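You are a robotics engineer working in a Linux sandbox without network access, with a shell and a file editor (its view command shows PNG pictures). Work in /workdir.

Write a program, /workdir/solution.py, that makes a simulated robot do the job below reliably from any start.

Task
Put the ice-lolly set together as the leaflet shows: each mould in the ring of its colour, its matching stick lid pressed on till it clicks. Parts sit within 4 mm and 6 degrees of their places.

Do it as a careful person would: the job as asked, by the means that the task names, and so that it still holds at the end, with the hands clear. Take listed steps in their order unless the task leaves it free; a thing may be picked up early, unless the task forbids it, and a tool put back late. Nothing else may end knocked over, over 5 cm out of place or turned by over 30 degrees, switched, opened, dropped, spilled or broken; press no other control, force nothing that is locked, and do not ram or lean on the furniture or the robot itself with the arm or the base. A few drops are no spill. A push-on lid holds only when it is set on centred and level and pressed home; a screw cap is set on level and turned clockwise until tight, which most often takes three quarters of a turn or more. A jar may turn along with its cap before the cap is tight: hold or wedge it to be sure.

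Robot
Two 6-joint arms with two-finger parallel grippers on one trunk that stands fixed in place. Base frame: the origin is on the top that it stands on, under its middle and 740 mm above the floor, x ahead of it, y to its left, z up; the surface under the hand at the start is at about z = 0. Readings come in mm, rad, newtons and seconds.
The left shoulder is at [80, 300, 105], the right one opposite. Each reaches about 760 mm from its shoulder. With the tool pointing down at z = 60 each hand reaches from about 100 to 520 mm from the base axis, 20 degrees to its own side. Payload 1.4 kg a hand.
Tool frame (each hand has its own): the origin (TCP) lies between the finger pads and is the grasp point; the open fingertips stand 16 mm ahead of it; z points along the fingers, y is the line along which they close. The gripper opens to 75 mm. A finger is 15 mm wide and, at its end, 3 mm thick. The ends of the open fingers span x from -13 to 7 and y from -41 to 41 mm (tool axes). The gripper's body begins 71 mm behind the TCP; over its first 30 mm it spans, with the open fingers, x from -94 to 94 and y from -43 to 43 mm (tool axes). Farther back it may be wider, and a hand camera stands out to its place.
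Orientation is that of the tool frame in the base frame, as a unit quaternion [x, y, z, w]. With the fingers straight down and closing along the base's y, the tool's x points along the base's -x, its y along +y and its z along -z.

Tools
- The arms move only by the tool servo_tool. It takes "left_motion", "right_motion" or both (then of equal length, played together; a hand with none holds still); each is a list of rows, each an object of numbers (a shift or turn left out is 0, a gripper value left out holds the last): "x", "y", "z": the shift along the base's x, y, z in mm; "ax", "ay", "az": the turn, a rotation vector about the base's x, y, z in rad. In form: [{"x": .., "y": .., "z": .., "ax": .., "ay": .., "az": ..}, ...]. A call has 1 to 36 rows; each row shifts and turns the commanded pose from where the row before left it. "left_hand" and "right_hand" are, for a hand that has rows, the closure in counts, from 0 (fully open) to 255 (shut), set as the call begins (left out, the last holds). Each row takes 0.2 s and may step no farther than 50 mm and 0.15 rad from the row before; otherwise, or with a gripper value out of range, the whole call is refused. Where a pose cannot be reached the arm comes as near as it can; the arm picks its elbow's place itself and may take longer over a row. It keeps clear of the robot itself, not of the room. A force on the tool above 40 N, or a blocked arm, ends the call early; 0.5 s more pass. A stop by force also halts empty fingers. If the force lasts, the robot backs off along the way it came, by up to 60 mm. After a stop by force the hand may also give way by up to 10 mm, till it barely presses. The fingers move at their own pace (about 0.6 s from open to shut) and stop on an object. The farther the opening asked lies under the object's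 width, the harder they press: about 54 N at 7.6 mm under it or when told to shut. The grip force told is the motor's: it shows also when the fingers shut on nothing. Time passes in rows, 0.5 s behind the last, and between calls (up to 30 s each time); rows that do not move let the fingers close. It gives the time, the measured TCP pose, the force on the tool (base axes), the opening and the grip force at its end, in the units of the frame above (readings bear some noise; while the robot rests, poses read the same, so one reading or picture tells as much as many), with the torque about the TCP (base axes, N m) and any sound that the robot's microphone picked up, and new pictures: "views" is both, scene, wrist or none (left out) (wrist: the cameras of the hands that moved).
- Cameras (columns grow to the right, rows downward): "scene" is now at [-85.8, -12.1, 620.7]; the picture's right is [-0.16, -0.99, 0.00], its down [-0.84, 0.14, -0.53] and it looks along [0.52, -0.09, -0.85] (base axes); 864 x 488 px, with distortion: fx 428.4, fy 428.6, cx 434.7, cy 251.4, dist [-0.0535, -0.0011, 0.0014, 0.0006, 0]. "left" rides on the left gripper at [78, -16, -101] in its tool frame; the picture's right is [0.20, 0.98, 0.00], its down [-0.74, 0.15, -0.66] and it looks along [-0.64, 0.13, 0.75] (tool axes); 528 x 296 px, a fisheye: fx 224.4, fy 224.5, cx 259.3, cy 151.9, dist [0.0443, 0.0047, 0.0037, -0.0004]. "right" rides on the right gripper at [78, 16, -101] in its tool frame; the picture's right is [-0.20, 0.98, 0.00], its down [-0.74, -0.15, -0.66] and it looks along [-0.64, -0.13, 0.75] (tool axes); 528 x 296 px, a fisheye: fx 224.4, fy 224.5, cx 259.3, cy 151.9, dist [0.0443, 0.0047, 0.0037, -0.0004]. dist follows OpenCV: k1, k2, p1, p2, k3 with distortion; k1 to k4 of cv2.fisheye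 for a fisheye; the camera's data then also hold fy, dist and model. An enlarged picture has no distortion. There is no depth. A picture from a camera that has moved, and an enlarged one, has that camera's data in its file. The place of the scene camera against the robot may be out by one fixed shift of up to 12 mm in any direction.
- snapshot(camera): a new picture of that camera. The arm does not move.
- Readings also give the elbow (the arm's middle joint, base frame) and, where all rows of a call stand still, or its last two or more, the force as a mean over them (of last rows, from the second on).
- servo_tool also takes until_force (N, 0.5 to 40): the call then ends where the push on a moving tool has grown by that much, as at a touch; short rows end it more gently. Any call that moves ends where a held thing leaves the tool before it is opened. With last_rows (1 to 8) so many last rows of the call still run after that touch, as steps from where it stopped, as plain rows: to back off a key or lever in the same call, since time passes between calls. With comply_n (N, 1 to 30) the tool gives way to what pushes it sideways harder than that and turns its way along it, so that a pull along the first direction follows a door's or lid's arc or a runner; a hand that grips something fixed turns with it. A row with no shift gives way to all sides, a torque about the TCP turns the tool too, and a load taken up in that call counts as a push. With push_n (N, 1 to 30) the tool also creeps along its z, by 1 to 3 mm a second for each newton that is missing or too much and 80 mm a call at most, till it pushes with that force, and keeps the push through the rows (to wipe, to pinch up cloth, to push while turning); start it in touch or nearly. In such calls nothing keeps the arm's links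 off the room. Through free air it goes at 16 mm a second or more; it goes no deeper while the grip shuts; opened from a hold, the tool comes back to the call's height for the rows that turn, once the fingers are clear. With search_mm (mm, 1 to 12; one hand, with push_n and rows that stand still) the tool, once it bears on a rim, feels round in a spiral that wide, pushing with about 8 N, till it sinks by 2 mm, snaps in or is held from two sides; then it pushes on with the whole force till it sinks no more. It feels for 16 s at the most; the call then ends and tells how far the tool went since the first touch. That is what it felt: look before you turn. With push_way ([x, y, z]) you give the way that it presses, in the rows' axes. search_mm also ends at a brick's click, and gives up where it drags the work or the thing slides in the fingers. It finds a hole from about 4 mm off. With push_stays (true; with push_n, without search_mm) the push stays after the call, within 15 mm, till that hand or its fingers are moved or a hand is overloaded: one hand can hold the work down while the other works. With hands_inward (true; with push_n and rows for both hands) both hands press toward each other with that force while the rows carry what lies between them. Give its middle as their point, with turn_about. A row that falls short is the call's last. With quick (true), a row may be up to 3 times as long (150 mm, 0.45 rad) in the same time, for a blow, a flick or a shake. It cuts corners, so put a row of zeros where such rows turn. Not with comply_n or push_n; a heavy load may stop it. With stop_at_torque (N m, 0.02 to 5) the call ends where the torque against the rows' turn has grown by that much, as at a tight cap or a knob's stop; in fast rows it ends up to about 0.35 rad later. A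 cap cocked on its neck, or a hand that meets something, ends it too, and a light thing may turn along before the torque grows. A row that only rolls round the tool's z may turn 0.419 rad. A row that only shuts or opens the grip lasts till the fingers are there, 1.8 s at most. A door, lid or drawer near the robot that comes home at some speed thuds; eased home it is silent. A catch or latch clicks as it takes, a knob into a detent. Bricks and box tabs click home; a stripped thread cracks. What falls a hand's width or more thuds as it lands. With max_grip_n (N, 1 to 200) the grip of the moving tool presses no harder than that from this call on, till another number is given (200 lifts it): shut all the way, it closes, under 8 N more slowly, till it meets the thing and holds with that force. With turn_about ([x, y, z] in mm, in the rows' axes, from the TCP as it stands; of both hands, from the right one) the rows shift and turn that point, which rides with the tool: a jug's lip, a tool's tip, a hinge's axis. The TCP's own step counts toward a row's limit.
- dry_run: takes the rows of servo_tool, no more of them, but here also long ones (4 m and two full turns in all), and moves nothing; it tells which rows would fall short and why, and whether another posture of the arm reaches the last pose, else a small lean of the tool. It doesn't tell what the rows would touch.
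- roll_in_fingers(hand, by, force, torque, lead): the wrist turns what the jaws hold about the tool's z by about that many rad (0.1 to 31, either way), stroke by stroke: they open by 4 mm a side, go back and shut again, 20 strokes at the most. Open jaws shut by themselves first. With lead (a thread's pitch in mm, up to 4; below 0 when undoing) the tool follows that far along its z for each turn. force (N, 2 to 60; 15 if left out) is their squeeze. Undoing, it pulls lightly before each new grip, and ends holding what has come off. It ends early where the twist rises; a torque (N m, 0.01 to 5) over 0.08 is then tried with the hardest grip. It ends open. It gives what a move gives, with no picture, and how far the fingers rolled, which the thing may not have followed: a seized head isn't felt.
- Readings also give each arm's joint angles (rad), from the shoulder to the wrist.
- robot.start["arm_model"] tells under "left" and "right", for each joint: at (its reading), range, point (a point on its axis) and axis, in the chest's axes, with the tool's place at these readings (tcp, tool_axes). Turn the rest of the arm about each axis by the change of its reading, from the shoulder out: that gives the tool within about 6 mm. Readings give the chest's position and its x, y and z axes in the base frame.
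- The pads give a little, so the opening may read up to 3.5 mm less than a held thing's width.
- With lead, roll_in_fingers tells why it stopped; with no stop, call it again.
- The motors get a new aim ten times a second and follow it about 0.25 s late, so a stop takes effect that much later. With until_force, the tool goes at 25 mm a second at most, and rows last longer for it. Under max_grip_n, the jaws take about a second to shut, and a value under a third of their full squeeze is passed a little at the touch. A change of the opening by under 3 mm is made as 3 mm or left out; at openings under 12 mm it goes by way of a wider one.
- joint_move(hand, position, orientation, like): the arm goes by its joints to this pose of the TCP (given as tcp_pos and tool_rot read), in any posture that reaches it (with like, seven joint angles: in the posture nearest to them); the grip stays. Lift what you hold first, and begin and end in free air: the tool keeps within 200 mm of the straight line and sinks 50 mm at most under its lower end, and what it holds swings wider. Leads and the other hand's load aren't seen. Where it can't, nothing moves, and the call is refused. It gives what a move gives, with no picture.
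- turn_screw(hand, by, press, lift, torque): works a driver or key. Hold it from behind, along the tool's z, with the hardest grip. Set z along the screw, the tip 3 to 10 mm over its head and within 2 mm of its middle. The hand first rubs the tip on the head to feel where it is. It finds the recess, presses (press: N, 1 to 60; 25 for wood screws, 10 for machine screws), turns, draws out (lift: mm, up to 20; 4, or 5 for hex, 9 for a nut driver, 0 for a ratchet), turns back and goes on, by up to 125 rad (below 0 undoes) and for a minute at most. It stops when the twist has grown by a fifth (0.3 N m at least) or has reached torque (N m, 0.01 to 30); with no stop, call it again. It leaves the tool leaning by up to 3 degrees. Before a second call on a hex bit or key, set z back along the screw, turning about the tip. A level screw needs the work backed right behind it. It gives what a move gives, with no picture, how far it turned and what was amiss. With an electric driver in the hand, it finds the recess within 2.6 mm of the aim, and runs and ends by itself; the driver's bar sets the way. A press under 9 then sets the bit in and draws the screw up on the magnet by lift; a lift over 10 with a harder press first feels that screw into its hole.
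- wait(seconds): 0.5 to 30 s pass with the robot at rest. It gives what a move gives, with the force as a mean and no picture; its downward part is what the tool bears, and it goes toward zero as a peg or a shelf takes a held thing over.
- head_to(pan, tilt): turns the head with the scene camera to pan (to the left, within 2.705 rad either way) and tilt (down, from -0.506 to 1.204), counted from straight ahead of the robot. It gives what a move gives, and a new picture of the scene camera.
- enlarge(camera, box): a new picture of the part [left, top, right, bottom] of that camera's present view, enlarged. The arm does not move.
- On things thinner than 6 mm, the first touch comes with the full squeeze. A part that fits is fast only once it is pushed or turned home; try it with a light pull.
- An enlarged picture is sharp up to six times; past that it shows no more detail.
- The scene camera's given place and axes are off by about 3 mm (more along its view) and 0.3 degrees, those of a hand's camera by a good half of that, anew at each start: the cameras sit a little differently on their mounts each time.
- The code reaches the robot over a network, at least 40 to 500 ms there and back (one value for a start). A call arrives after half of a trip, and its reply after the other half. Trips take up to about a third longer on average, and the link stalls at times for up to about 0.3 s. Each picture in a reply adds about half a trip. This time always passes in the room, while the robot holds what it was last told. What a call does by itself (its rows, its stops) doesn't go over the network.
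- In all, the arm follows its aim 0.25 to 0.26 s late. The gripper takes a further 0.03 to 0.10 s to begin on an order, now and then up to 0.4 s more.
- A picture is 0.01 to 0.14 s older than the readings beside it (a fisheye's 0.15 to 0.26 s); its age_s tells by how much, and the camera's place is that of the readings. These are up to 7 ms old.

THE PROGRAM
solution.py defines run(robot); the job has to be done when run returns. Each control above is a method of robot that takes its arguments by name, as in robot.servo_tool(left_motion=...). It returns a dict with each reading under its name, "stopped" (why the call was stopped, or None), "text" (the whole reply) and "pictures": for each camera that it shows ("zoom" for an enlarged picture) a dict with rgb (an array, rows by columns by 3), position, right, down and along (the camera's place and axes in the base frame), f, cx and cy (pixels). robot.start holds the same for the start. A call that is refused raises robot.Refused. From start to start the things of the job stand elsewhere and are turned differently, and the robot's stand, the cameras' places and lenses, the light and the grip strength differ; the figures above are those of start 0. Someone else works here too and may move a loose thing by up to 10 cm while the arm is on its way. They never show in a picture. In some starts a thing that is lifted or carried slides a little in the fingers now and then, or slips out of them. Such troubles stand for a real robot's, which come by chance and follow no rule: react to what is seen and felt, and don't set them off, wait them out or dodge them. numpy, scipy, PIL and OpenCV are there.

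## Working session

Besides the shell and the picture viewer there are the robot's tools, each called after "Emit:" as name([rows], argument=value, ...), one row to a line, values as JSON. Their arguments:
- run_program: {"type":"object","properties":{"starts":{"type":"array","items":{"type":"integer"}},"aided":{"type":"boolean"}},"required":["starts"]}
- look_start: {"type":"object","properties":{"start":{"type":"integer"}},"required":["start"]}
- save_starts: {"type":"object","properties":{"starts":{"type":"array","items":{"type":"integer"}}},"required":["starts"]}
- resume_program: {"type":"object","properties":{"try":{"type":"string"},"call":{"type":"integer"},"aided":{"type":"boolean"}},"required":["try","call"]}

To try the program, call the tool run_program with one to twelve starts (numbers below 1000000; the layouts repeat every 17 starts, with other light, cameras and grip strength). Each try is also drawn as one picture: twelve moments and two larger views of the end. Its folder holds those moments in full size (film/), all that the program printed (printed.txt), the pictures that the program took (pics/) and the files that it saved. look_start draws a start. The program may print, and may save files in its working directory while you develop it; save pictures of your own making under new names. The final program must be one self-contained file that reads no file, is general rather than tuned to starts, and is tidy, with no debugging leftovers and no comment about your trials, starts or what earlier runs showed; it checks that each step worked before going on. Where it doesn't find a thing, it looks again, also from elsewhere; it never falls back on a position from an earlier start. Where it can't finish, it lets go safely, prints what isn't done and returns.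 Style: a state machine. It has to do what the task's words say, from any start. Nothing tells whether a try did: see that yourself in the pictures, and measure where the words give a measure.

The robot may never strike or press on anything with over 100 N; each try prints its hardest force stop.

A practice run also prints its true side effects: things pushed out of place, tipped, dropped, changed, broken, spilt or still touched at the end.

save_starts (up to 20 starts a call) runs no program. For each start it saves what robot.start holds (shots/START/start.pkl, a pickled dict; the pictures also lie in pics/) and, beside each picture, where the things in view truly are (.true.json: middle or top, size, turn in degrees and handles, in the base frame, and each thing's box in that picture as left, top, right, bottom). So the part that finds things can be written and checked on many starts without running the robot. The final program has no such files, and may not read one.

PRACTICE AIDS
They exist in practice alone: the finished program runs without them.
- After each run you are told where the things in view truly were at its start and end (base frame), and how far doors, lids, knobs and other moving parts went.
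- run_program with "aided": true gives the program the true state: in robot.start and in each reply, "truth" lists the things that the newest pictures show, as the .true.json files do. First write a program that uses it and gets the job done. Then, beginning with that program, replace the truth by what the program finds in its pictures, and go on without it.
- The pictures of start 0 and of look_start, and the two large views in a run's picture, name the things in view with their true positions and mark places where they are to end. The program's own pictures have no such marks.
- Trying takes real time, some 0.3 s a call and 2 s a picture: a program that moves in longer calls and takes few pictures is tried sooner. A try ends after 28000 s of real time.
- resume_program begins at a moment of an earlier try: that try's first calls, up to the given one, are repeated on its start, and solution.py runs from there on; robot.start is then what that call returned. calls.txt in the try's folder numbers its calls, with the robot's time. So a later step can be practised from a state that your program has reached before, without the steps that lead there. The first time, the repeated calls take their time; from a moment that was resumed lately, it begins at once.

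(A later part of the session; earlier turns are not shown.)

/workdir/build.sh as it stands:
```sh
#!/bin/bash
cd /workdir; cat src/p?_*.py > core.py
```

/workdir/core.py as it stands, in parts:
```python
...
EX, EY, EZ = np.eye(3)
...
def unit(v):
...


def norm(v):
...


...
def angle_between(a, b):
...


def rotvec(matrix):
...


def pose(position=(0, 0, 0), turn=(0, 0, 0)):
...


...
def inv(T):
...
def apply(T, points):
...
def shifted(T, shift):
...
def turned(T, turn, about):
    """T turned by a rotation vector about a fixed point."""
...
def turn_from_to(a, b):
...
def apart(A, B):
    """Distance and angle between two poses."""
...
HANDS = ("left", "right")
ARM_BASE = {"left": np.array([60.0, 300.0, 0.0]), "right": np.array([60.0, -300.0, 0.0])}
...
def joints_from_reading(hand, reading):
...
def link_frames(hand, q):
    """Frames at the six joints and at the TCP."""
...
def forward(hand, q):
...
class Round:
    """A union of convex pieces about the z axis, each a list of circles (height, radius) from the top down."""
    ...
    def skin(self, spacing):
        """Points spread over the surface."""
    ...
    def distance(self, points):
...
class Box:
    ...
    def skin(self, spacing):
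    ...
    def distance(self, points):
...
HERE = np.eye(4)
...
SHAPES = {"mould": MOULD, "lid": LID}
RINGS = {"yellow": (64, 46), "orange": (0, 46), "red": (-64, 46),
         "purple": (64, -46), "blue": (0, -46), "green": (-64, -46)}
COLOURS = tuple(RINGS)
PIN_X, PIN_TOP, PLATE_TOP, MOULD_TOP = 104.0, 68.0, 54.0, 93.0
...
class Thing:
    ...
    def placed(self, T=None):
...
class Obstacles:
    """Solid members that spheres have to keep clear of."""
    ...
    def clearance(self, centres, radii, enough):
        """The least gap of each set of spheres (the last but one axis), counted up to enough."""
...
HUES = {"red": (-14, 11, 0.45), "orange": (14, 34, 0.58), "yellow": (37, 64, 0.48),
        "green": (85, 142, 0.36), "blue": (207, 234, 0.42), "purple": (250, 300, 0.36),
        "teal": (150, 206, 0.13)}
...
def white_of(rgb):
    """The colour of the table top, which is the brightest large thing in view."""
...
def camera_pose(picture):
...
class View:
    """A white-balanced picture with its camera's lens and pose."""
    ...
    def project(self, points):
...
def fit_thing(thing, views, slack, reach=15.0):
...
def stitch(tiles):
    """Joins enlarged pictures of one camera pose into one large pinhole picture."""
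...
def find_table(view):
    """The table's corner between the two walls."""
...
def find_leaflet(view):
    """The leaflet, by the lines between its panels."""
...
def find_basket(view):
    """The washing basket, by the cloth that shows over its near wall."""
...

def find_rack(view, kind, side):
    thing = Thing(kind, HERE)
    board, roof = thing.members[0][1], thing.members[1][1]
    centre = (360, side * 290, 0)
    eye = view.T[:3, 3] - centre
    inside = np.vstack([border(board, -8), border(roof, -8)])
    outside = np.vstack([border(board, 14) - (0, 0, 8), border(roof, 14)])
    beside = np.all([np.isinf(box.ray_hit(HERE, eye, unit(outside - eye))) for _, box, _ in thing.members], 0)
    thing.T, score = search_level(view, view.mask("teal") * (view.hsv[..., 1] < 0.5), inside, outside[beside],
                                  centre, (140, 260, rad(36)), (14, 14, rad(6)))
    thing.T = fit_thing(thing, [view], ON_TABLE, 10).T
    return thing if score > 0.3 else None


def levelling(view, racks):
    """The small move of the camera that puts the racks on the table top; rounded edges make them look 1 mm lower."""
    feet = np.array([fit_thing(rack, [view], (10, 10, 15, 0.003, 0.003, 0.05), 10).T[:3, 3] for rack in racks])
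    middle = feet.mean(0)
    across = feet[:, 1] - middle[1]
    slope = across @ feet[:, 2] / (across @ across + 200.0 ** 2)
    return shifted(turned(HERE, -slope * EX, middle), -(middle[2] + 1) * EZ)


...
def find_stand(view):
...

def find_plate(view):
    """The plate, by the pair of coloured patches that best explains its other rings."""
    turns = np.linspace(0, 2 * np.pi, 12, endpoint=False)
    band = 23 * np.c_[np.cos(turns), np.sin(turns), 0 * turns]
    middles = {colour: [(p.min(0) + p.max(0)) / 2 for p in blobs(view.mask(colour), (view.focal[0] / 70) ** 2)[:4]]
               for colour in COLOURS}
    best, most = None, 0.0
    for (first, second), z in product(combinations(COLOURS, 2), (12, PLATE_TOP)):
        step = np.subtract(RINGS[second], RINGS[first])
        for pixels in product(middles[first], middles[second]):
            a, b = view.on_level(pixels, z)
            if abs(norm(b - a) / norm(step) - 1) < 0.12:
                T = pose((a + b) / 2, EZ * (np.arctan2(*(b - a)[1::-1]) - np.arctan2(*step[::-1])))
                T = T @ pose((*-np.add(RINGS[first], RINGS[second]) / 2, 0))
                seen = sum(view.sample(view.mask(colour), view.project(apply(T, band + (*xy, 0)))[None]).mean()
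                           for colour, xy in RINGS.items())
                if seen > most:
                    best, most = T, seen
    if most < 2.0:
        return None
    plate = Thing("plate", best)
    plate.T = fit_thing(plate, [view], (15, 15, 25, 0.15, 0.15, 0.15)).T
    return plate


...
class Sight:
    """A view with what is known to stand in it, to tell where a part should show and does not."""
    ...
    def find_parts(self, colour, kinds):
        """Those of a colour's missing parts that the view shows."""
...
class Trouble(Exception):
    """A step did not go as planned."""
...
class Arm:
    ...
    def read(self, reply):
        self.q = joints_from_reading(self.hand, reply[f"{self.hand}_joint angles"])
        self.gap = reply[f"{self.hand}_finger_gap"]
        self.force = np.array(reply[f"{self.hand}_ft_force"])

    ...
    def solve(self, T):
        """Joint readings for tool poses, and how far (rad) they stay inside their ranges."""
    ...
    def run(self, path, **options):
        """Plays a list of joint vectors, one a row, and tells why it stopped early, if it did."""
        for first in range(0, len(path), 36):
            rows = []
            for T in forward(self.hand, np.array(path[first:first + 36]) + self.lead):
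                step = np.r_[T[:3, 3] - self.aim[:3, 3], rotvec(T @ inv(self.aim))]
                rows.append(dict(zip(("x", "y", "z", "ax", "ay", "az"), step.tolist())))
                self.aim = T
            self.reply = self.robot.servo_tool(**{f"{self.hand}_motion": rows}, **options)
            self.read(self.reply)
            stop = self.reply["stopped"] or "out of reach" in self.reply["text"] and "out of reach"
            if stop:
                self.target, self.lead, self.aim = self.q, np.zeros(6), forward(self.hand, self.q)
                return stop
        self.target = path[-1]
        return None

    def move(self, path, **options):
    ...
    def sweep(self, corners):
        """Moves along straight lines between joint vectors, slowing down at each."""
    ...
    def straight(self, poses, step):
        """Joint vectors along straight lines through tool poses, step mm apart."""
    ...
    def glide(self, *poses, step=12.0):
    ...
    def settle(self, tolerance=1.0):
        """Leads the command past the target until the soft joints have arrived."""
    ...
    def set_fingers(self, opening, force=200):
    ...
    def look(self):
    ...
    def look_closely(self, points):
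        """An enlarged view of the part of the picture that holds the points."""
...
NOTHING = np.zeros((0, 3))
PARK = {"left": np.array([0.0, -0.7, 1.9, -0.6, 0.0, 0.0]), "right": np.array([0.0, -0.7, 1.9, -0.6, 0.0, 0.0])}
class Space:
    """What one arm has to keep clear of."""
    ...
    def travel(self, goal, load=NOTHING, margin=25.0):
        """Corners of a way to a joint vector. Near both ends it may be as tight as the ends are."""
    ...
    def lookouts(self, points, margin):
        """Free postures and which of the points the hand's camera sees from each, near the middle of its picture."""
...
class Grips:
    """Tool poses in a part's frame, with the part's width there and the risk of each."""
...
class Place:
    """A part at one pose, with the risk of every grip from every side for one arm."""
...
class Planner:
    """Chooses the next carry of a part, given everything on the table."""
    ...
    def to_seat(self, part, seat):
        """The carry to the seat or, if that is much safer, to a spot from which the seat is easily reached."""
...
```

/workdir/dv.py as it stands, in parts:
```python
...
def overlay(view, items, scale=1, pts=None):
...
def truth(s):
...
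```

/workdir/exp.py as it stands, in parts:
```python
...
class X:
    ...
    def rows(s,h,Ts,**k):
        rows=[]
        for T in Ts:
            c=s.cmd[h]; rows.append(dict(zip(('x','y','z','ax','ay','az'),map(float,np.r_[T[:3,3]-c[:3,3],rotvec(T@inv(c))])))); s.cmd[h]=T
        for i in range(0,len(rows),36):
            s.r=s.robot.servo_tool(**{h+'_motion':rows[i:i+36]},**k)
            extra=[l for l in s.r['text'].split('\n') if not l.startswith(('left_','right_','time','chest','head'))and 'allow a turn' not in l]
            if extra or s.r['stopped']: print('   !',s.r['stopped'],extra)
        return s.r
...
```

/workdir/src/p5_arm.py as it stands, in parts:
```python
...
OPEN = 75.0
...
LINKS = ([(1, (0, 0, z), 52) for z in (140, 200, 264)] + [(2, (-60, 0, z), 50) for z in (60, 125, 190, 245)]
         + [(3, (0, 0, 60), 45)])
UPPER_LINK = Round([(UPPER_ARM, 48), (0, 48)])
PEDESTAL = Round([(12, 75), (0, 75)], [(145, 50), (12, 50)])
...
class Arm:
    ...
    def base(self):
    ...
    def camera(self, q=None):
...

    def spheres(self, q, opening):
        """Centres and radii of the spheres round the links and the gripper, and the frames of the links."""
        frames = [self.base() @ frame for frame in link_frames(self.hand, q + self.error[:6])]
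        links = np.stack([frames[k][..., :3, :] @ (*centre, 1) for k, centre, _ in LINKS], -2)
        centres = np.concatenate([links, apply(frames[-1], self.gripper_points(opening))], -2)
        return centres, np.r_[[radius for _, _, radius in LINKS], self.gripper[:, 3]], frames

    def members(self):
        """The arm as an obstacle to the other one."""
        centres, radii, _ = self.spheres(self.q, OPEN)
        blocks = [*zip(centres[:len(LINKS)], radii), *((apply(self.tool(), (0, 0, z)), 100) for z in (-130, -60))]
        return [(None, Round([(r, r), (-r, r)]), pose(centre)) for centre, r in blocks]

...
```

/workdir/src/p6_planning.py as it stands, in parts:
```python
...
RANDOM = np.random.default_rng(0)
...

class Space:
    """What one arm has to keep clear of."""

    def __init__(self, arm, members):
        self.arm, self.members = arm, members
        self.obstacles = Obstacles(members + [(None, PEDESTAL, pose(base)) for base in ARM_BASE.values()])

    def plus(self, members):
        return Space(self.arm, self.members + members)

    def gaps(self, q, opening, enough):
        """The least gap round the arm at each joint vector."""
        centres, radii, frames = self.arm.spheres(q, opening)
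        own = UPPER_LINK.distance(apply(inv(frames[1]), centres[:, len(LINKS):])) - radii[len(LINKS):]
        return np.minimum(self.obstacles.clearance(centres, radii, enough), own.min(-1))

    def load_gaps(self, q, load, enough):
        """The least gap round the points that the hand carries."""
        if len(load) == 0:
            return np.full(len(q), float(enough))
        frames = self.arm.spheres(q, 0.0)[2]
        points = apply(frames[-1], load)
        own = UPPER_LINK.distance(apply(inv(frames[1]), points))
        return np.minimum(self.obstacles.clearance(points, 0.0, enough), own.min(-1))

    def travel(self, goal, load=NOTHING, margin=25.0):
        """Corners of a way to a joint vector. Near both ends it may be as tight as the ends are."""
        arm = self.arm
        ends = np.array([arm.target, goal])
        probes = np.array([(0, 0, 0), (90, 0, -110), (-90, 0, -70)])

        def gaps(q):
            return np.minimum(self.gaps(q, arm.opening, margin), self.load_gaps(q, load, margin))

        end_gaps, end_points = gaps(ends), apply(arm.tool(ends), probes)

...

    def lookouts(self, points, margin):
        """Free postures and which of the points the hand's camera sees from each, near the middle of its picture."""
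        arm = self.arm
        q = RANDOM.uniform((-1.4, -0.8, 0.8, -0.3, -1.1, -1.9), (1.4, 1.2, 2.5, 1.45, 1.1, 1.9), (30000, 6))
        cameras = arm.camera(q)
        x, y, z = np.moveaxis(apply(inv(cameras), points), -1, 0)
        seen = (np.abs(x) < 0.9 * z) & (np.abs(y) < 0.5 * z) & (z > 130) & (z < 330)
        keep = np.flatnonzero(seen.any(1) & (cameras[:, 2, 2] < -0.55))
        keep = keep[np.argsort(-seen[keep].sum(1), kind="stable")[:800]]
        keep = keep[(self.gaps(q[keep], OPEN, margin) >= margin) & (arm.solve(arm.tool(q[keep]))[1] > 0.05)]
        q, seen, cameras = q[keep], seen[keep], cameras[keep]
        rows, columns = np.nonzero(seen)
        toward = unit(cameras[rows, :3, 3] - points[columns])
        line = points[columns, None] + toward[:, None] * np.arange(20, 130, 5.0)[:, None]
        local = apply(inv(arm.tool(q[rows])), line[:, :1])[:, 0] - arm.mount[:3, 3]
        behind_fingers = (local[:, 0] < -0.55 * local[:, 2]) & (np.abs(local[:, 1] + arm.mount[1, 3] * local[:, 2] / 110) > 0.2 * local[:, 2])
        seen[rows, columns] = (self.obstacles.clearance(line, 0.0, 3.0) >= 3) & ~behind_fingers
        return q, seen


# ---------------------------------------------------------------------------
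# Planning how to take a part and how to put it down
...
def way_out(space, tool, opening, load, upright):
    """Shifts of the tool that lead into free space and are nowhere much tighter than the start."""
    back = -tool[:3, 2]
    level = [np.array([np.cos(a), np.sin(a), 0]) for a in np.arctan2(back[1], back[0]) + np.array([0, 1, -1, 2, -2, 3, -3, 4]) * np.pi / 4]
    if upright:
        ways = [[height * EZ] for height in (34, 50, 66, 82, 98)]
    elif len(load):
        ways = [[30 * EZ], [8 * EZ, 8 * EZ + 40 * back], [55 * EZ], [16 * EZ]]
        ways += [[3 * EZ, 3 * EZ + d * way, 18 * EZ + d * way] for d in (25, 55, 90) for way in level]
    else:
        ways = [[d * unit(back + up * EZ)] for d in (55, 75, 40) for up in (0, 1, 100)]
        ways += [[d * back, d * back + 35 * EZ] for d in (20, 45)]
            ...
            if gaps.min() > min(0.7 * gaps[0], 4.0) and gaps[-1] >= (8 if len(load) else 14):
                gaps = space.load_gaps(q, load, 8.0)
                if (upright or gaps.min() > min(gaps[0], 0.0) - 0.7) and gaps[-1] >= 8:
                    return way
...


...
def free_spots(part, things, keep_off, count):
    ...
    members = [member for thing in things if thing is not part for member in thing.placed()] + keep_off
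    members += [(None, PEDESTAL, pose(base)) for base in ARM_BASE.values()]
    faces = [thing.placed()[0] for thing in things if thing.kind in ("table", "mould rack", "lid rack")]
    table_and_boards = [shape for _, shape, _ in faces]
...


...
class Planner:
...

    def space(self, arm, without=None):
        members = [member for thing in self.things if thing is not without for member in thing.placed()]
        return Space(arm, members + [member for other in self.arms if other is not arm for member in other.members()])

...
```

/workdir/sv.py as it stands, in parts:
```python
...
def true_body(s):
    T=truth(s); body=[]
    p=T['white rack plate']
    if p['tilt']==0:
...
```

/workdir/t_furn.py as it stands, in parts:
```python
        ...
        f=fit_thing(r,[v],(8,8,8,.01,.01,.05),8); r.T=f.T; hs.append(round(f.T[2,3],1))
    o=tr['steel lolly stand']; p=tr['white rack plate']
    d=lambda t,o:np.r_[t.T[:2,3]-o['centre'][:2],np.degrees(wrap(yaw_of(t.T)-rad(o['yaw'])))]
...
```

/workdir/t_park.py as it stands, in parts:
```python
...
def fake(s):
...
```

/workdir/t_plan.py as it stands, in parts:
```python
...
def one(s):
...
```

```bash
cd /workdir && python3 - <<'E'
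p='src/p6_planning.py'; s=open(p).read()
s=s.replace('''                gaps = space.load_gaps(q, load, 8.0)
                if (upright or gaps.min() > min(gaps[0], 0.0) - 0.7) and gaps[-1] >= 8:''','''                gaps = space.load_gaps(q, load, 15.0)
                if gaps[-1] > 12.5 if upright else gaps.min() > min(gaps[0], 0.0) - 0.7 and gaps[-1] > 8:''')
open(p,'w').write(s)
E
./build.sh; time OMP_NUM_THREADS=1 timeout 560 python3 t_plan.py | cut -c1-900
```

```text
0: [ p r a23 w8 r0.2] [yl r a158 w8 r3.3 via112] [yl l a83 w16 r2.0] [rl r a-75 w8 r0.6 via112] [rl r a75 w16 r1.8] [bl r a90 w8 r2.0 via71] 9s
1: [ p r a30 w8 r0.2] [yl r a135 w43 r2.1 via112] [yl r a75 w16 r1.8] [ol r a-82 w8 r1.9 via71] [pl r a-150 w8 r0.7 via112] [pl r a75 w16 r1.9] [bl l a-67 w8 r1.7 via71] [gl r a-30 w16 r2.5] 19s
2: [ p r a0 w8 r0.5] [ol r a-75 w8 r1.7 via71] [red lid NONE] [pl r a120 w8 r2.6 via71] [bl r a68 w16 r1.7] 5s
3: [ p r a22 w8 r0.3] [yl r a-82 w8 r0.7 via112] [yl r a75 w16 r1.8] [bl l a-60 w8 r1.9 via71] 4s
4: [ p r a30 w8 r0.2] [yl r a142 w8 r1.5 via112] [yl r a75 w16 r1.8] [bl r a98 w16 r0.9 via71] 5s
5: [ p r a30 w8 r0.2] [orange mould NONE] [rl r a90 w8 r2.1 via71] [pl r a75 w16 r1.8] 11s
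6: [ p r a37 w8 r0.2] [ol r a120 w8 r0.7 via112] [ol r a68 w16 r1.6] [rl r a90 w8 r2.2 via71] [pl r a-97 w8 r0.6 via112] [pl r a75 w16 r1.8] [bl r a98 w16 r1.7 via71] 9s
7: [ p r a0 w8 r0.4] [yl r a-38 w16 r2.1] [rl r a-75 w8 r1.6 via71] [pl r a-60 w8 r0.7 via112] [pl r a68 w16 r1.6] [bl r a-90 w8 r0.7 via112] [bl r a68 w16 r1.6] 4s
8: [ p r a38 w8 r0.2] [bm l a135 w42 r0.9 via86] [ol r a120 w16 r1.1 via71] [rl r a-75 w8 r1.7 via71] [bl r a-105 w8 r0.7 via112] [bl l a75 w16 r1.8] [gl r a120 w8 r0.7 via112] [gl l a75 w16 r1.7] 8s
9: [plate NONE] [yl r a-105 w8 r0.7 via112] [yl r a83 w16 r2.4] [ol r a90 w8 r1.9 via71] [pl r a-67 w8 r1.6 via71] 9s
10: [ p r a30 w8 r0.2] [bm l a120 w42 r1.1 via86] [ol r a113 w8 r2.8 via71] [rl r a-75 w16 r2.0 via71] [pl r a-90 w43 r2.7 via71] 9s
11: [ p r a38 w8 r0.2] [om r a-75 w42 r1.1 via0] [yl r a-60 w8 r2.7 via71] [ol l a-97 w8 r0.8 via112 NOWAY(np.float64(8.0), array([24., 25.]), array([14., 25.]), [[-1.21, 0.89, 1.04, 0.47, 0.32, 1.47], [0.01, 0.5, 1.46, 0.84, -0.12, -1.06]], [array([0., 0., 3.]), array([-19.21, -16.  ,   3.  ]), array([-19.21, -16.  ,  18.  ])], [array([ 0.,  0., 30.])])] [ol l a82 w16 r2.2] [bl r a-83 w8 r1.9 via71] 11s
12: [ p r a30 w8 r0.2] [yl r a98 w16 r0.9 via71] [ol r a-75 w8 r1.7 via71] [red lid NONE] [blue lid NONE] [gl r a90 w8 r2.0 via71] 15s
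13: [ p r a22 w8 r0.3] [bm l a-75 w36 r1.7 via86] [yellow lid NONE] [ol l a-67 w8 r1.7 via71] [bl r a-67 w16 r1.5 via71] [gl r a98 w16 r1.1 via71] 6s
14: [ p r a30 w8 r0.2] [yl r a98 w16 r1.7 via71] [ol r a-82 w8 r2.1 via71] [rl r a112 w16 r0.9 via71] [bl l a83 w16 r2.0] 6s
15: [ p r a23 w8 r0.2] [orange mould NONE] [rl r a120 w43 r2.5 via71] [bl r a-105 w8 r0.7 via112] [bl r a75 w16 r1.8] 14s
16: [plate NONE] [ol l a97 w16 r1.9 via71] [rl r a135 w43 r2.2 via112] [rl r a75 w16 r1.7] [pl r a-37 w16 r2.1] [gl r a158 w8 r0.7 via112] [gl r a83 w16 r1.0 via71] 11s
real	1m21.524s
user	2m35.312s
sys	0m3.546s
```

```bash
cd /workdir && cat > src/p7_job.py <<'E'


# ---------------------------------------------------------------------------
# The job
# ---------------------------------------------------------------------------

# The leaflet's steps, each a kind of part and the colours that it may take in any order.
STEPS = [("plate", (None,))] + [(kind, row) for kind in ("mould", "lid") for row in (COLOURS[:3], COLOURS[3:])]
GRIP_FORCE = {"plate": 200, "mould": 30, "lid": 200}
HEAD = {"pan": -0.12, "tilt": 0.97}
NEARBY = (4, 4, 3, 0.04, 0.04, 0.12)
IN_HAND = (4, 4, 4, 0.15, 0.15, 0.15)


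def carried(tool, old, new, round_part):
    """The tool pose that follows a part from one pose to another; a round part's turn about its axis is left out."""
    turn = turn_from_to(old[:3, 2], new[:3, 2]) if round_part else rotvec(new @ inv(old))
    return shifted(turned(tool, turn, old[:3, 3]), new[:3, 3] - old[:3, 3])


def extent(members, margin):
    """Points that bound the members with a margin."""
    corners = np.vstack([points for _, shape, T in members for points in shape.corners(T, 8)])
    return np.vstack([corners + margin * way for way in np.vstack([np.eye(3), -np.eye(3)])])


class Job:
    """The state machine. Each state is a method that returns the next one."""

    def __init__(self, robot):
        self.robot = robot
        self.arms = [Arm(robot, hand) for hand in HANDS]
        self.things = [Thing("mast", pose((7, 0, 0)))]
        self.planner = Planner(self.arms, self.things)
        self.level = HERE
        self.seated = []
        self.part = self.move = self.arm = self.hold = None
        self.troubles = 0

    def run(self):
        state = self.begin
        while state:
            try:
                state = state()
            except (Trouble, self.robot.Refused) as trouble:
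                print(f"{state.__name__}: {trouble}")
                self.troubles += 1
                state = None

    # What is known

    def known(self, kind, colour=None):
        return next((thing for thing in self.things if (thing.kind, thing.colour) == (kind, colour)), None)

    def others(self, part):
        return [thing for thing in self.things if thing is not part]

    def seat_of(self, kind, colour):
        if kind == "plate":
            return self.known("stand").T @ pose(PLATE_TOP * EZ)
        if kind == "mould":
            return self.known("plate").T @ pose((*RINGS[colour], MOULD_TOP - PLATE_TOP))
        return self.known("mould", colour).T

    def next_parts(self):
        for kind, colours in STEPS:
            left = [(kind, colour) for colour in colours if (kind, colour) not in self.seated]
            if left:
                return left
        return []

    # Moving and looking

    def go(self, arm, q, margin=25.0):
        holding = arm is self.arm and self.hold is not None
        load = apply(self.hold, self.part.skin()) if holding else NOTHING
        arm.sweep(self.planner.space(arm, self.part if holding else None).travel(q, load, margin))

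    def park(self, keep=None):
        for arm in self.arms:
            if arm is not keep and norm(arm.target - PARK[arm.hand]) > 0.2:
                self.go(arm, PARK[arm.hand])

    def scene_view(self, picture):
        return View(picture, self.white, self.level @ camera_pose(picture))

    def scene_close_up(self, points):
        pixels = self.lens.project(points)
        half = np.minimum((np.ptp(pixels, axis=0) / (16, 9)).max() * np.array([8, 4.5]), self.lens.size / 2)
        middle = np.clip((pixels.min(0) + pixels.max(0)) / 2, half, self.lens.size - half)
        box = [int(n) for n in np.r_[middle - half, middle + half]]
        return self.scene_view(self.robot.enlarge(camera="scene", box=box)["pictures"]["zoom"])

    def mosaic(self):
        width, height = self.lens.size
        tile = np.array([304, 171])
        corners = product(np.linspace(0, width - tile[0], 3), np.linspace(0, height - tile[1], 3))
        boxes = [[int(n) for n in (*corner, *(corner + tile))] for corner in corners]
        return stitch([self.robot.enlarge(camera="scene", box=box)["pictures"]["zoom"] for box in boxes])

    # States

    def begin(self):
        """Raises the arms out of the scene camera's sight and finds the furniture."""
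        for arm in self.arms:
            raised = arm.q - (0, 0.35, 0, 0, 0, 0)
            arm.sweep([raised, np.r_[PARK[arm.hand][0], raised[1:]], PARK[arm.hand]])
        picture = self.robot.head_to(**HEAD)["pictures"]["scene"]
        self.white = white_of(picture["rgb"])
        self.lens = self.scene_view(picture)
        view = self.scene_view(self.mosaic())
        racks = (("mould rack", 1), ("lid rack", -1))
        self.level = levelling(view, [find_rack(view, *rack) for rack in racks])
        view.T, self.lens.T = self.level @ view.T, self.level @ self.lens.T
        found = [find_table(view), find_leaflet(view), find_basket(view), *(find_rack(view, *rack) for rack in racks)]
        self.things += [thing for thing in found if thing]
        self.things += [find_stand(view), find_plate(view)]
        sight = Sight(view, self.things)
        for colour in COLOURS:
            self.things += sight.find_parts(colour, SHAPES)
        return self.calibrate

    def calibrate(self):
        """Shows each hand's camera the things on the table from several postures."""
        points = np.array([T[:3, 3] for thing in self.things if thing.sure for colour, _, T in thing.placed() if colour in COLOURS])
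        for arm in self.arms:
            self.park(keep=arm)
            visited, doubt = [], 32.0
            while len(visited) < 5 or doubt > 8:
                if len(visited) == 12:
                    raise Trouble(f"the {arm.hand} arm could not be calibrated")
                margin = 30 + doubt
                q, seen = self.planner.space(arm).lookouts(points, margin)
                novelty = np.min([norm((q - old) * (1.5, 1.5, 1.5, 1, 1, 0.6)) for old in visited or [PARK[arm.hand]]], 0)
                visited.append(q[np.argmax(np.minimum(seen.sum(1), 7) * np.minimum(novelty, 1.5 if visited else 0.1))])
                self.go(arm, visited[-1], margin)
                miss = arm.learn(arm.look(), self.things, doubt)
                doubt = np.clip(max(1.5 * miss, 0.6 * doubt), 7, 32)
        return self.choose

    def choose(self):
        """Picks the next part and plans its carry."""
        left = self.next_parts()
        if not left:
            return self.finish
        for kind, colour in left:
            self.part = self.known(kind, colour)
            self.seat = self.seat_of(kind, colour)
            self.move = self.part and self.planner.to_seat(self.part, self.seat)
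            if self.move:
                self.arm = self.move.take.arm
                return self.reach
        raise Trouble(f"no way to take {left}")

    def reach(self):
        """Brings the open hand before the part and looks at it closely."""
        arm, part, take = self.arm, self.part, self.move.take
        self.park(keep=arm)
        arm.set_fingers(take.opening)
        self.go(arm, arm.solve(shifted(take.tool, take.empty[-1]))[0])
        arm.learn(arm.look(), self.things, 7.0)
        fit = fit_thing(part, [arm.look_closely(extent(part.placed(), 12))], NEARBY, 12)
        part.T, part.sure = fit.T, True
        take.tool = carried(take.tool, take.part_T, part.T, part.shape)
        return self.grasp

    def grasp(self):
        """Takes the part, lifts it and measures how it lies in the hand."""
        arm, part, take = self.arm, self.part, self.move.take
        arm.glide(*[shifted(take.tool, shift) for shift in take.empty[::-1]], take.tool)
        arm.settle()
        arm.set_fingers(0, GRIP_FORCE[part.kind])
        if not take.width - 5 < arm.gap < take.width + 3:
            raise Trouble(f"the fingers closed to {arm.gap} mm on the {part.name}")
        arm.opening, self.hold = take.width, inv(take.tool) @ part.T
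        arm.glide(*[shifted(take.tool, shift) for shift in take.loaded], step=9)
        self.measure_hold()
        return self.carry

    def measure_hold(self, also=()):
        arm, part = self.arm, self.part
        part.T = arm.tool() @ self.hold
        view = arm.look_closely(extent(part.placed() + list(also), 8))
        fit = fit_thing(part, [view], IN_HAND, 12)
        part.T, self.hold = fit.T, inv(arm.tool()) @ fit.T
        return view

    def carry(self):
        arm, part, put = self.arm, self.part, self.move.put
        place = Place(self.planner.space(arm, part), part, put.part_T, Grips([inv(self.hold)], [put.width], [0.0]))
        stance = None
        while not stance and np.isfinite(place.risks.min()):
            stance = place.stance(0)
        if not stance:
            raise Trouble(f"the {part.name} cannot be put down as it lies in the hand")
        self.move.put = stance
        self.go(arm, arm.solve(shifted(stance.tool, stance.loaded[-1]))[0])
        if put.part_T is not self.seat:
            return self.lay_down
        return {"plate": self.seat_plate, "mould": self.seat_mould, "lid": self.seat_lid}[part.kind]

    def bring(self, T, height, step=8.0):
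        """Moves the held part to that height over a pose."""
        tool = self.arm.tool(self.arm.target)
        self.arm.glide(carried(tool, tool @ self.hold, shifted(T, height * EZ), self.part.shape), step=step)
        self.arm.settle()

    def lay_down(self):
        put = self.move.put
        self.arm.glide(*[shifted(put.tool, shift) for shift in put.loaded[::-1]], shifted(put.tool, EZ), step=8)
        self.arm.settle()
        self.part.T = put.part_T
        return self.release

    def seat_plate(self):
        arm, plate = self.arm, self.part
        target = self.seat
        for height in (32, 25, 24):
            self.bring(target, height)
            plate.T = arm.tool() @ self.hold
            seen = fit_thing(plate, [self.scene_close_up(extent(plate.placed(), 10))], (5, 5, 0.3, 0.002, 0.002, 0.03), 10).T
            target = plate.T @ inv(seen) @ self.seat
        self.bring(target, 1, step=4)
        plate.T = self.seat
        return self.release

    def seat_mould(self):
        plate = self.known("plate")
        ring = [member for member in plate.placed() if member[0] == self.part.colour]
        view = self.measure_hold(ring)
        fit = fit_thing(plate, [view], (3, 3, 2, 0.005, 0.005, 0.01), 8)
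        target = fit.T @ inv(plate.T) @ self.seat
        self.bring(target, 48)
        self.bring(target, 2)
        self.part.T = self.seat
        return self.release

    def seat_lid(self):
        arm, lid = self.arm, self.part
        mould = self.known("mould", lid.colour)
        for height in (56, 13):
            view = self.measure_hold(mould.placed())
            mould.T = fit_thing(mould, [view], (3, 3, 2, 0.01, 0.01, 0.01), 8).T
            self.bring(mould.T, height)
        view = self.measure_hold(mould.placed())
        mould.T = fit_thing(mould, [view], (3, 3, 2, 0.01, 0.01, 0.01), 8).T
        self.bring(mould.T, 11)
        tool = arm.tool(arm.target)
        arm.run(arm.straight([shifted(tool, -35 * EZ)], 3.0), until_force=35)
        lid.T = mould.T
        return self.release

    def release(self):
        arm, put = self.arm, self.move.put
        arm.set_fingers(put.opening)
        self.hold = None
        tool = arm.tool(arm.target)
        arm.glide(*[shifted(tool, shift) for shift in put.empty])
        if put.part_T is self.seat:
            self.seated.append((self.part.kind, self.part.colour))
        return self.choose

    def finish(self):
        self.park()
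        return None


def run(robot):
    Job(robot).run()
E
cat > dev.py <<'E'
"""Development wrapper: logs calls, states and fits to files in the run's folder."""
import sys, pickle, time, traceback, json
sys.path.insert(0,'/workdir')
import core
from core import *
from dv import overlay
np.set_printoptions(precision=1,suppress=True,linewidth=200)
cv2.setNumThreads(1)
LOG=open('log.txt','w')
def log(*a): print(*a,file=LOG,flush=True)
class Proxy:
    def __init__(s,robot): s.r=robot; s.start=robot.start; s.Refused=robot.Refused; s.n=0; s.truth={}; s.note(robot.start)
    def note(s,rep):
        t=rep.get('truth') or []
        for o in (t['things'] if isinstance(t,dict) else t): s.truth[o['name']]=o
    def __getattr__(s,name):
        f=getattr(s.r,name)
        def call(**k):
            s.n+=1; rep=f(**k); s.note(rep)
            extra=[l for l in rep['text'].split('\n') if l and not l.startswith(('left_','right_','time','chest','head','truth')) and 'allow a turn' not in l] if name=='servo_tool' else []
            if name=='servo_tool':
                h='left' if 'left_motion' in k else 'right'; a=JOB.arms[HANDS.index(h)]
                T=forward(h,joints_from_reading(h,rep[h+'_joint angles']))
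                opts={x:v for x,v in k.items() if not x.endswith('motion')}
                if VERBOSE or extra or rep['stopped']: log(f"   #{s.n} t{rep['time']} {h[0]} {len(k[h+'_motion'])} rows {opts} off",T[:3,3]-a.aim[:3,3],f"{np.degrees(apart(T,a.aim)[1]):.1f}deg F",rep[h+'_ft_force'],'gap',rep[h+'_finger_gap'],rep['stopped'] or '',extra or '')
            return rep
        return call
VERBOSE=True; JOB=None; FITS=[0]
def tname(t): return {'plate':'white rack plate','stand':'steel lolly stand'}.get(t.kind) or f"{t.colour} {'lolly mould' if t.kind=='mould' else 'stick lid'}"
_fit=core.fit_thing
def fit_thing_logged(thing,views,slack,reach=15.0):
    f=_fit(thing,views,slack,reach)
    who=sys._getframe(1).f_code.co_name
    if who not in('locate','find_rack','levelling','find_plate','<listcomp>'):
        FITS[0]+=1; n=FITS[0]
        turn=angle_between(f.T[:3,2],thing.T[:3,2]) if thing.shape else apart(f.T,thing.T)[1]
        o=JOB.robot.truth.get(tname(thing)); tr=''
        if o: tr=f"| vs truth {(thing.middle(f.T)+(11*EZ if thing.kind=='plate' else 0))-o['centre']} tilt {np.degrees(np.arccos(f.T[2,2])):.1f}/{o['tilt']}"
        log(f"  fit{n} {who} {thing.name} moved",f.T[:3,3]-thing.T[:3,3],f"{np.degrees(turn):.1f}deg n={f.count} share={f.share:.2f} doubt",f.doubt()[:3],tr)
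        cv2.imwrite(f'fit{n:03d}.jpg',overlay(views[0],[(s,T) for c,s,T in thing.placed(f.T) if c in HUES]))
    return f
core.fit_thing=fit_thing_logged
_learn=Arm.learn
def learn(self,view,things,doubt):
    n=len(self.marks); m=_learn(self,view,things,doubt); FITS[0]+=1
    e=self.error
    log(f"  fit{FITS[0]} learn {self.hand} doubt {doubt:.0f} miss {m:.1f} marks +{len(self.marks)-n} q",self.q,'err',np.degrees(e[:6]),e[6:9],np.degrees(e[9:12]),e[12:15])
    cv2.imwrite(f'fit{FITS[0]:03d}.jpg',overlay(view,[(s,T) for t in things for c,s,T in t.placed() if c in COLOURS and apply(inv(view.T),T[:3,3])[2]>60],2))
    return m
Arm.learn=learn
def wrap_state(name):
    f=getattr(Job,name)
    def g(self):
        t=time.process_time(); log(f"> {name} {self.part.name if self.part else ''} call {self.robot.n}")
        if name in SAVE_AT: pickle.dump({k:v for k,v in vars(self).items() if k!='robot'},open(f'state_{self.robot.n}_{name}.pkl','wb'))
        try: r=f(self)
        except Exception as e: log('!!',name,repr(e)); raise
        if name=='choose' and self.move and r.__name__=='reach':
            m=self.move; G=inv(m.take.part_T)@m.take.tool
            log(f"  plan {self.part.name} {m.take.arm.hand} risk {m.risk:.1f} w{m.take.width} lean {np.degrees(np.arctan2(np.hypot(G[0,2],G[1,2]),-G[2,2]))*np.sign(-G[2,0]):.0f} at",G[:3,3],'to',m.put.part_T[:3,3],f"tilt {np.degrees(np.arccos(m.put.part_T[2,2])):.0f} ways",m.take.empty,m.take.loaded,m.put.loaded,m.put.empty,f'cpu {time.process_time()-t:.1f}')
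        if STOP and STOP(self,name): return None
        return r
    g.__name__=name; setattr(Job,name,g)
SAVE_AT=(); STOP=None
STATES=[n for n in 'begin survey calibrate inspect search choose reach grasp carry lay_down seat_plate seat_mould seat_lid press release verify recover finish give_up'.split() if hasattr(Job,n)]
for n in STATES: wrap_state(n)
def run(robot):
    global JOB
    t=time.time(); P=Proxy(robot); JOB=Job(P)
    try: JOB.run()
    except Exception: log(traceback.format_exc()); print(traceback.format_exc()[-600:])
    print(f'calls {P.n} seated {len(JOB.seated)} troubles {JOB.troubles} real {time.time()-t:.0f}s cpu {time.process_time():.0f}s')
E
cat > solution.py <<'E'
import sys; sys.path.insert(0,'/workdir')
import dev
dev.STOP=lambda job,name: name=='release' and len(job.seated)>=2
def run(robot): dev.run(robot)
E
./build.sh
```

```text
(no output)
```

Emit:
run_program(starts=[3], aided=true)

```text
start 3: the program ran to its end; ended at 19 s after 12 calls; force stops 0; side effects: none; picture: runs/009_start3/film.png
truly, at the start (base frame, mm): steel lolly stand middle [351.0, -1.0, 34.0], turned 169.0 degrees; white rack plate middle [204.0, -303.0, 25.0], turned -90.0 degrees; green lolly mould middle [451.0, 339.0, 51.0], turned -43.0 degrees; purple lolly mould middle [456.0, 230.0, 51.0], turned 78.0 degrees; orange lolly mould middle [419.0, 161.0, 51.0], turned -140.0 degrees; yellow lolly mould middle [189.0, 376.0, 51.0], turned 124.0 degrees; red lolly mould middle [175.0, 234.0, 51.0], turned -69.0 degrees; blue lolly mould middle [280.0, 195.0, 51.0], turned -90.0 degrees; blue stick lid middle [445.0, -156.0, 24.0], turned 114.0 degrees; yellow stick lid middle [573.0, -418.0, 24.0], turned -109.0 degrees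; red stick lid middle [404.0, -399.0, 56.0], turned -100.0 degrees; orange stick lid middle [357.0, -229.0, 56.0], turned -100.0 degrees; green stick lid middle [343.0, -308.0, 56.0], turned -100.0 degrees; purple stick lid middle [330.0, -386.0, 56.0], turned -100.0 degrees; right mould board middle [297.0, -300.0, 32.0], turned -100.0 degrees; left mould board middle [325.0, 275.0, 22.0], turned -90.0 degrees
truly, at the end (base frame, mm): steel lolly stand middle [351.0, -1.0, 34.0], turned 169.0 degrees; white rack plate middle [204.0, -303.0, 25.0], turned -90.0 degrees; green lolly mould middle [451.0, 339.0, 51.0], turned -43.0 degrees; purple lolly mould middle [456.0, 230.0, 51.0], turned 78.0 degrees; orange lolly mould middle [419.0, 161.0, 51.0], turned -140.0 degrees; yellow lolly mould middle [189.0, 376.0, 51.0], turned 124.0 degrees; red lolly mould middle [175.0, 234.0, 51.0], turned -69.0 degrees; blue lolly mould middle [280.0, 195.0, 51.0], turned -90.0 degrees; blue stick lid middle [445.0, -156.0, 24.0], turned 114.0 degrees; yellow stick lid middle [573.0, -418.0, 24.0], turned -109.0 degrees; red stick lid middle [404.0, -399.0, 56.0], turned -100.0 degrees; orange stick lid middle [357.0, -229.0, 56.0], turned -100.0 degrees; green stick lid middle [343.0, -308.0, 56.0], turned -100.0 degrees; purple stick lid middle [330.0, -386.0, 56.0], turned -100.0 degrees
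(novelty, 1.5 if visited else 0.1))])
                     ~~~~~~~~~^^^^^^^^^^^^^^^^^^^^^^^^^^^^^^^^^^^^^^^^^^^^^^^^^^^^^^^^^^^^^^^^^^^^^^^^^^^
    return _wrapfunc(a, 'argmax', axis=axis, out=out, **kwds)
    return bound(*args, **kwds)
ValueError: attempt to get argmax of an empty sequence

calls 12 seated 0 troubles 0 real 23s cpu 11s
```

```bash
cd /workdir && cat runs/009_start3/log.txt | cut -c1-200 | head -20; cat > t_look.py <<'E'
from t_park import *
import time
s=3; r=fake(s); C,th=pickle.load(open(f'v/world{s}.pkl','rb')); th.append(Thing('mast',pose((7,0,0))))
arms=[Arm(r,h) for h in HANDS]
for a in arms: a.q=a.target=PARK[a.hand]
P=Planner(arms,th)
pts=np.array([T[:3,3] for t in th for c,_,T in t.placed() if c in COLOURS])
for a in arms:
    sp=P.space(a); print(sp.gaps(np.array([PARK[a.hand],[0,0,1.6,1.2,0,0],[0,.5,1.2,.5,0,0]]),75.,100))
    for m in (62,40,25):
        t=time.time(); q,seen=sp.lookouts(pts,m); print(m,len(q),np.bincount(seen.sum(1)),time.time()-t)
E
OMP_NUM_THREADS=1 python3 t_look.py
```

```text
> begin  call 0
   #1 t7.5 l 34 rows {} off [ 0.5  2.  -2.4] 0.6deg F [-0.4, -0.7, 0.6] gap 74.9  
   #2 t15.1 r 34 rows {} off [ 2.6  1.1 -1.3] 0.6deg F [-0.8, -0.7, 1.5] gap 74.9  
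> calibrate  call 12
!! calibrate ValueError('attempt to get argmax of an empty sequence')
Traceback (most recent call last):
  File "/workdir/dev.py", line 70, in run
    try: JOB.run()
         ~~~~~~~^^
  File "/workdir/core.py", line 1514, in run
    state = state()
  File "/workdir/dev.py", line 56, in g
    try: r=f(self)
           ~^^^^^^
  File "/workdir/core.py", line 1605, in calibrate
    visited.append(q[np.argmax(np.minimum(seen.sum(1), 7) * np.minimum(novelty, 1.5 if visited else 0.1))])
                     ~~~~~~~~~^^^^^^^^^^^^^^^^^^^^^^^^^^^^^^^^^^^^^^^^^^^^^^^^^^^^^^^^^^^^^^^^^^^^^^^^^^^
[18.15 48.1  38.89]
62 0 [] 0.07276010513305664
40 198 [55 82 49  8  3  1] 0.048972129821777344
25 401 [124 158  79  27   9   3   1] 0.050600528717041016
[18.15 48.1  27.52]
62 0 [] 0.060410499572753906
40 147 [51 42 33 12  9] 0.055357933044433594
25 312 [97 86 66 39 20  3  1] 0.05156278610229492
```

View /workdir/runs/009_start3/film.png

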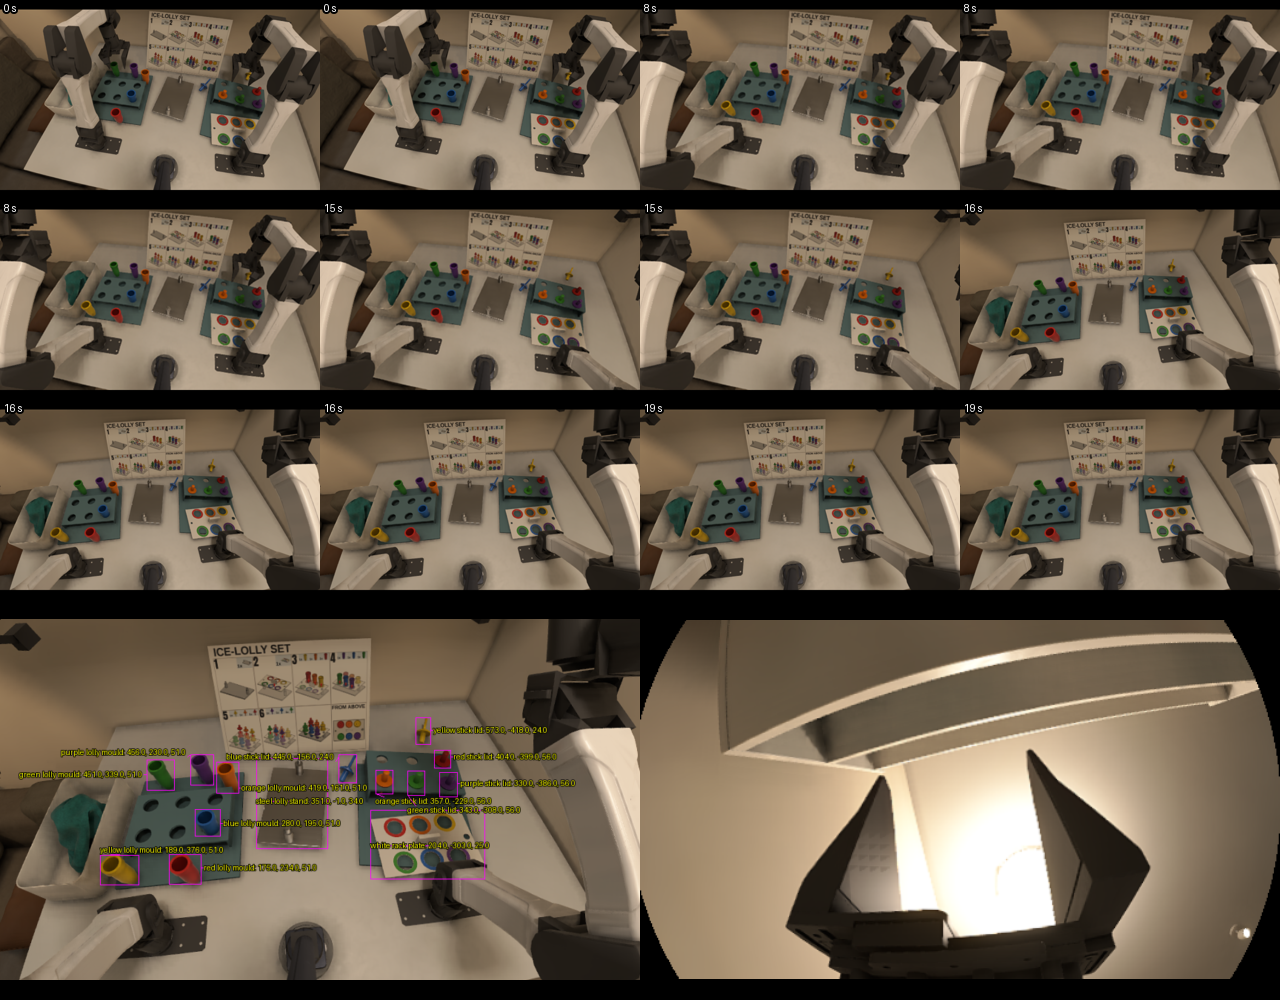

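```bash
cd /workdir && python3 - <<'E'
p='src/p6_planning.py'; s=open(p).read()
old=s[s.index('class Space:'):s.index('    def travel(')]
new='''class Space:
    """What one arm has to keep clear of."""

    def __init__(self, arm, members):
        self.arm, self.members, self.obstacles = arm, members, Obstacles(members)

    def plus(self, members):
        return Space(self.arm, self.members + members)

    def own_gaps(self, frames, points):
        return np.minimum(UPPER_LINK.distance(apply(inv(frames[1]), points)),
                          PEDESTAL.distance(apply(inv(frames[0]), points)))

    def gaps(self, q, opening, enough):
        """The least gap round the arm at each joint vector."""
        centres, radii, frames = self.arm.spheres(q, opening)
        own = self.own_gaps(frames, centres[:, len(LINKS):]) - radii[len(LINKS):]
        return np.minimum(self.obstacles.clearance(centres, radii, enough), own.min(-1))

    def load_gaps(self, q, load, enough):
        """The least gap round the points that the hand carries."""
        if len(load) == 0:
            return np.full(len(q), float(enough))
        frames = self.arm.frames(q)
        points = apply(frames[-1], load)
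        return np.minimum(self.obstacles.clearance(points, 0.0, enough), self.own_gaps(frames, points).min(-1))

'''
s=s.replace(old,new)
old=s[s.index('    def lookouts('):s.index('# ---------------------------------------------------------------------------\n# Planning how')]
new='''    def lookouts(self, points, margin):
        """Free postures, and how large (1 at 200 mm, 0 if not at all) each point shows to the hand's camera."""
        arm = self.arm
        q = RANDOM.uniform((-1.4, -0.8, 0.8, -0.3, -1.1, -1.9), (1.4, 1.2, 2.5, 1.45, 1.1, 1.9), (40000, 6))
        tools = arm.tool(q)
        keep = (tools[:, 2, 3] > 60) & (tools[:, 2, 3] < 330) & (tools[:, 2, 2] < -0.2)
        q, cameras = q[keep], arm.camera(q[keep])
        x, y, z = np.moveaxis(apply(inv(cameras), points), -1, 0)
        beside_gripper = y < 0.08 * z
        seen = (np.abs(x) < 1.2 * z) & (y > -0.6 * z) & beside_gripper & (z > 140) & (z < 400)
        size = seen * 200 / np.maximum(norm(np.stack([x, y, z], -1)), 170)
        keep = np.argsort(-size.sum(1))[:900]
        keep = keep[(self.gaps(q[keep], OPEN, margin) >= margin) & (arm.solve(arm.tool(q[keep]))[1] > 0.05)]
        q, size, eyes = q[keep], size[keep], cameras[keep, :3, 3]
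        rows, columns = np.nonzero(size)
        line = points[columns, None] + unit(eyes[rows] - points[columns])[:, None] * np.arange(10, 140, 6.0)[:, None]
        size[rows, columns] *= self.obstacles.clearance(line, 0.0, 3.0) >= 3
        return q, size


'''
s=s.replace(old,new)
s=s.replace('''    members += [(None, PEDESTAL, pose(base)) for base in ARM_BASE.values()]
    faces''','''    members += [(None, PEDESTAL, pose(base)) for base in ARM_BASE.values()]
    faces''')
s=s.replace('''    def space(self, arm, without=None):
        members = [member for thing in self.things if thing is not without for member in thing.placed()]''','''    def space(self, arm, *without):
        members = [member for thing in self.things if thing not in without for member in thing.placed()]''')
open(p,'w').write(s)
p='src/p5_arm.py'; s=open(p).read()
s=s.replace('''    def spheres(self, q, opening):
        """Centres and radii of the spheres round the links and the gripper, and the frames of the links."""
        frames = [self.base() @ frame for frame in link_frames(self.hand, q + self.error[:6])]
''','''    def frames(self, q):
        return [self.base() @ frame for frame in link_frames(self.hand, q + self.error[:6])]

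    def spheres(self, q, opening):
        """Centres and radii of the spheres round the links and the gripper, and the frames of the links."""
        frames = self.frames(q)
''')
s=s.replace('''        return [(None, Round([(r, r), (-r, r)]), pose(centre)) for centre, r in blocks]''','''        return [(None, PEDESTAL, pose(ARM_BASE[self.hand]))] + [(None, Round([(r, r), (-r, r)]), pose(c)) for c, r in blocks]''')
open(p,'w').write(s)
p='src/p7_job.py'; s=open(p).read()
s=s.replace('''        points = np.array([T[:3, 3] for thing in self.things if thing.sure for colour, _, T in thing.placed() if colour in COLOURS])''','''        points = np.array([apply(T, shape.height.max() * EZ) for thing in self.things if thing.sure
                           for colour, shape, T in thing.placed() if colour in COLOURS])''')
s=s.replace('np.minimum(seen.sum(1), 7)','np.minimum(seen.sum(1), 5)')
open(p,'w').write(s)
E
./build.sh; sed -i 's/np.bincount(seen.sum(1))/np.bincount((seen>0).sum(1))/; s/T\[:3,3\] for t in th for c,_,T/apply(T,sh.height.max()*EZ) for t in th for c,sh,T/' t_look.py; OMP_NUM_THREADS=1 python3 t_look.py; python3 mont.py v/a.png 2 600 runs/005_start0/pics/003_right.png start0/pics/000_left.png 2>&1 | tail -1; ls runs/005_start0/pics | head -5
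```

```text
[100.    90.96  66.84]
62 279 [ 0  1  4 41 74 68 45 25 12  5  3  1] 0.08788371086120605
40 490 [  6   9  15  61 106 113  89  54  22   9   5   1] 0.07805824279785156
25 663 [ 19  11  16 112 147 136 114  56  30  15   7] 0.07506489753723145
[100.    74.79  27.52]
62 245 [ 5  2  2  6 60 66 52 27 15  8  2] 0.07309484481811523
40 429 [ 13   1   1  24 117 117  72  55  15  12   2] 0.07009387016296387
25 540 [ 10   4   3  40 137 144 120  54  21   6   1] 0.07087111473083496
AttributeError: 'NoneType' object has no attribute 'shape'
000_left.json
000_left.png
000_right.json
000_right.png
000_scene.json
```

View /workdir/start0/pics/000_left.png

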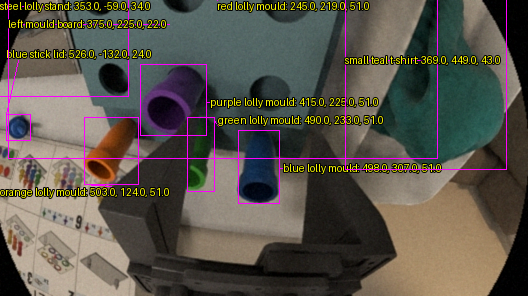

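```bash
cd /workdir && sed -i 's/beside_gripper = y < 0.08 \* z/beside_gripper = y < -0.1 * z/; s/(y > -0.6 \* z)/(y > -0.68 * z)/' src/p6_planning.py && ./build.sh
```

```text
(no output)
```

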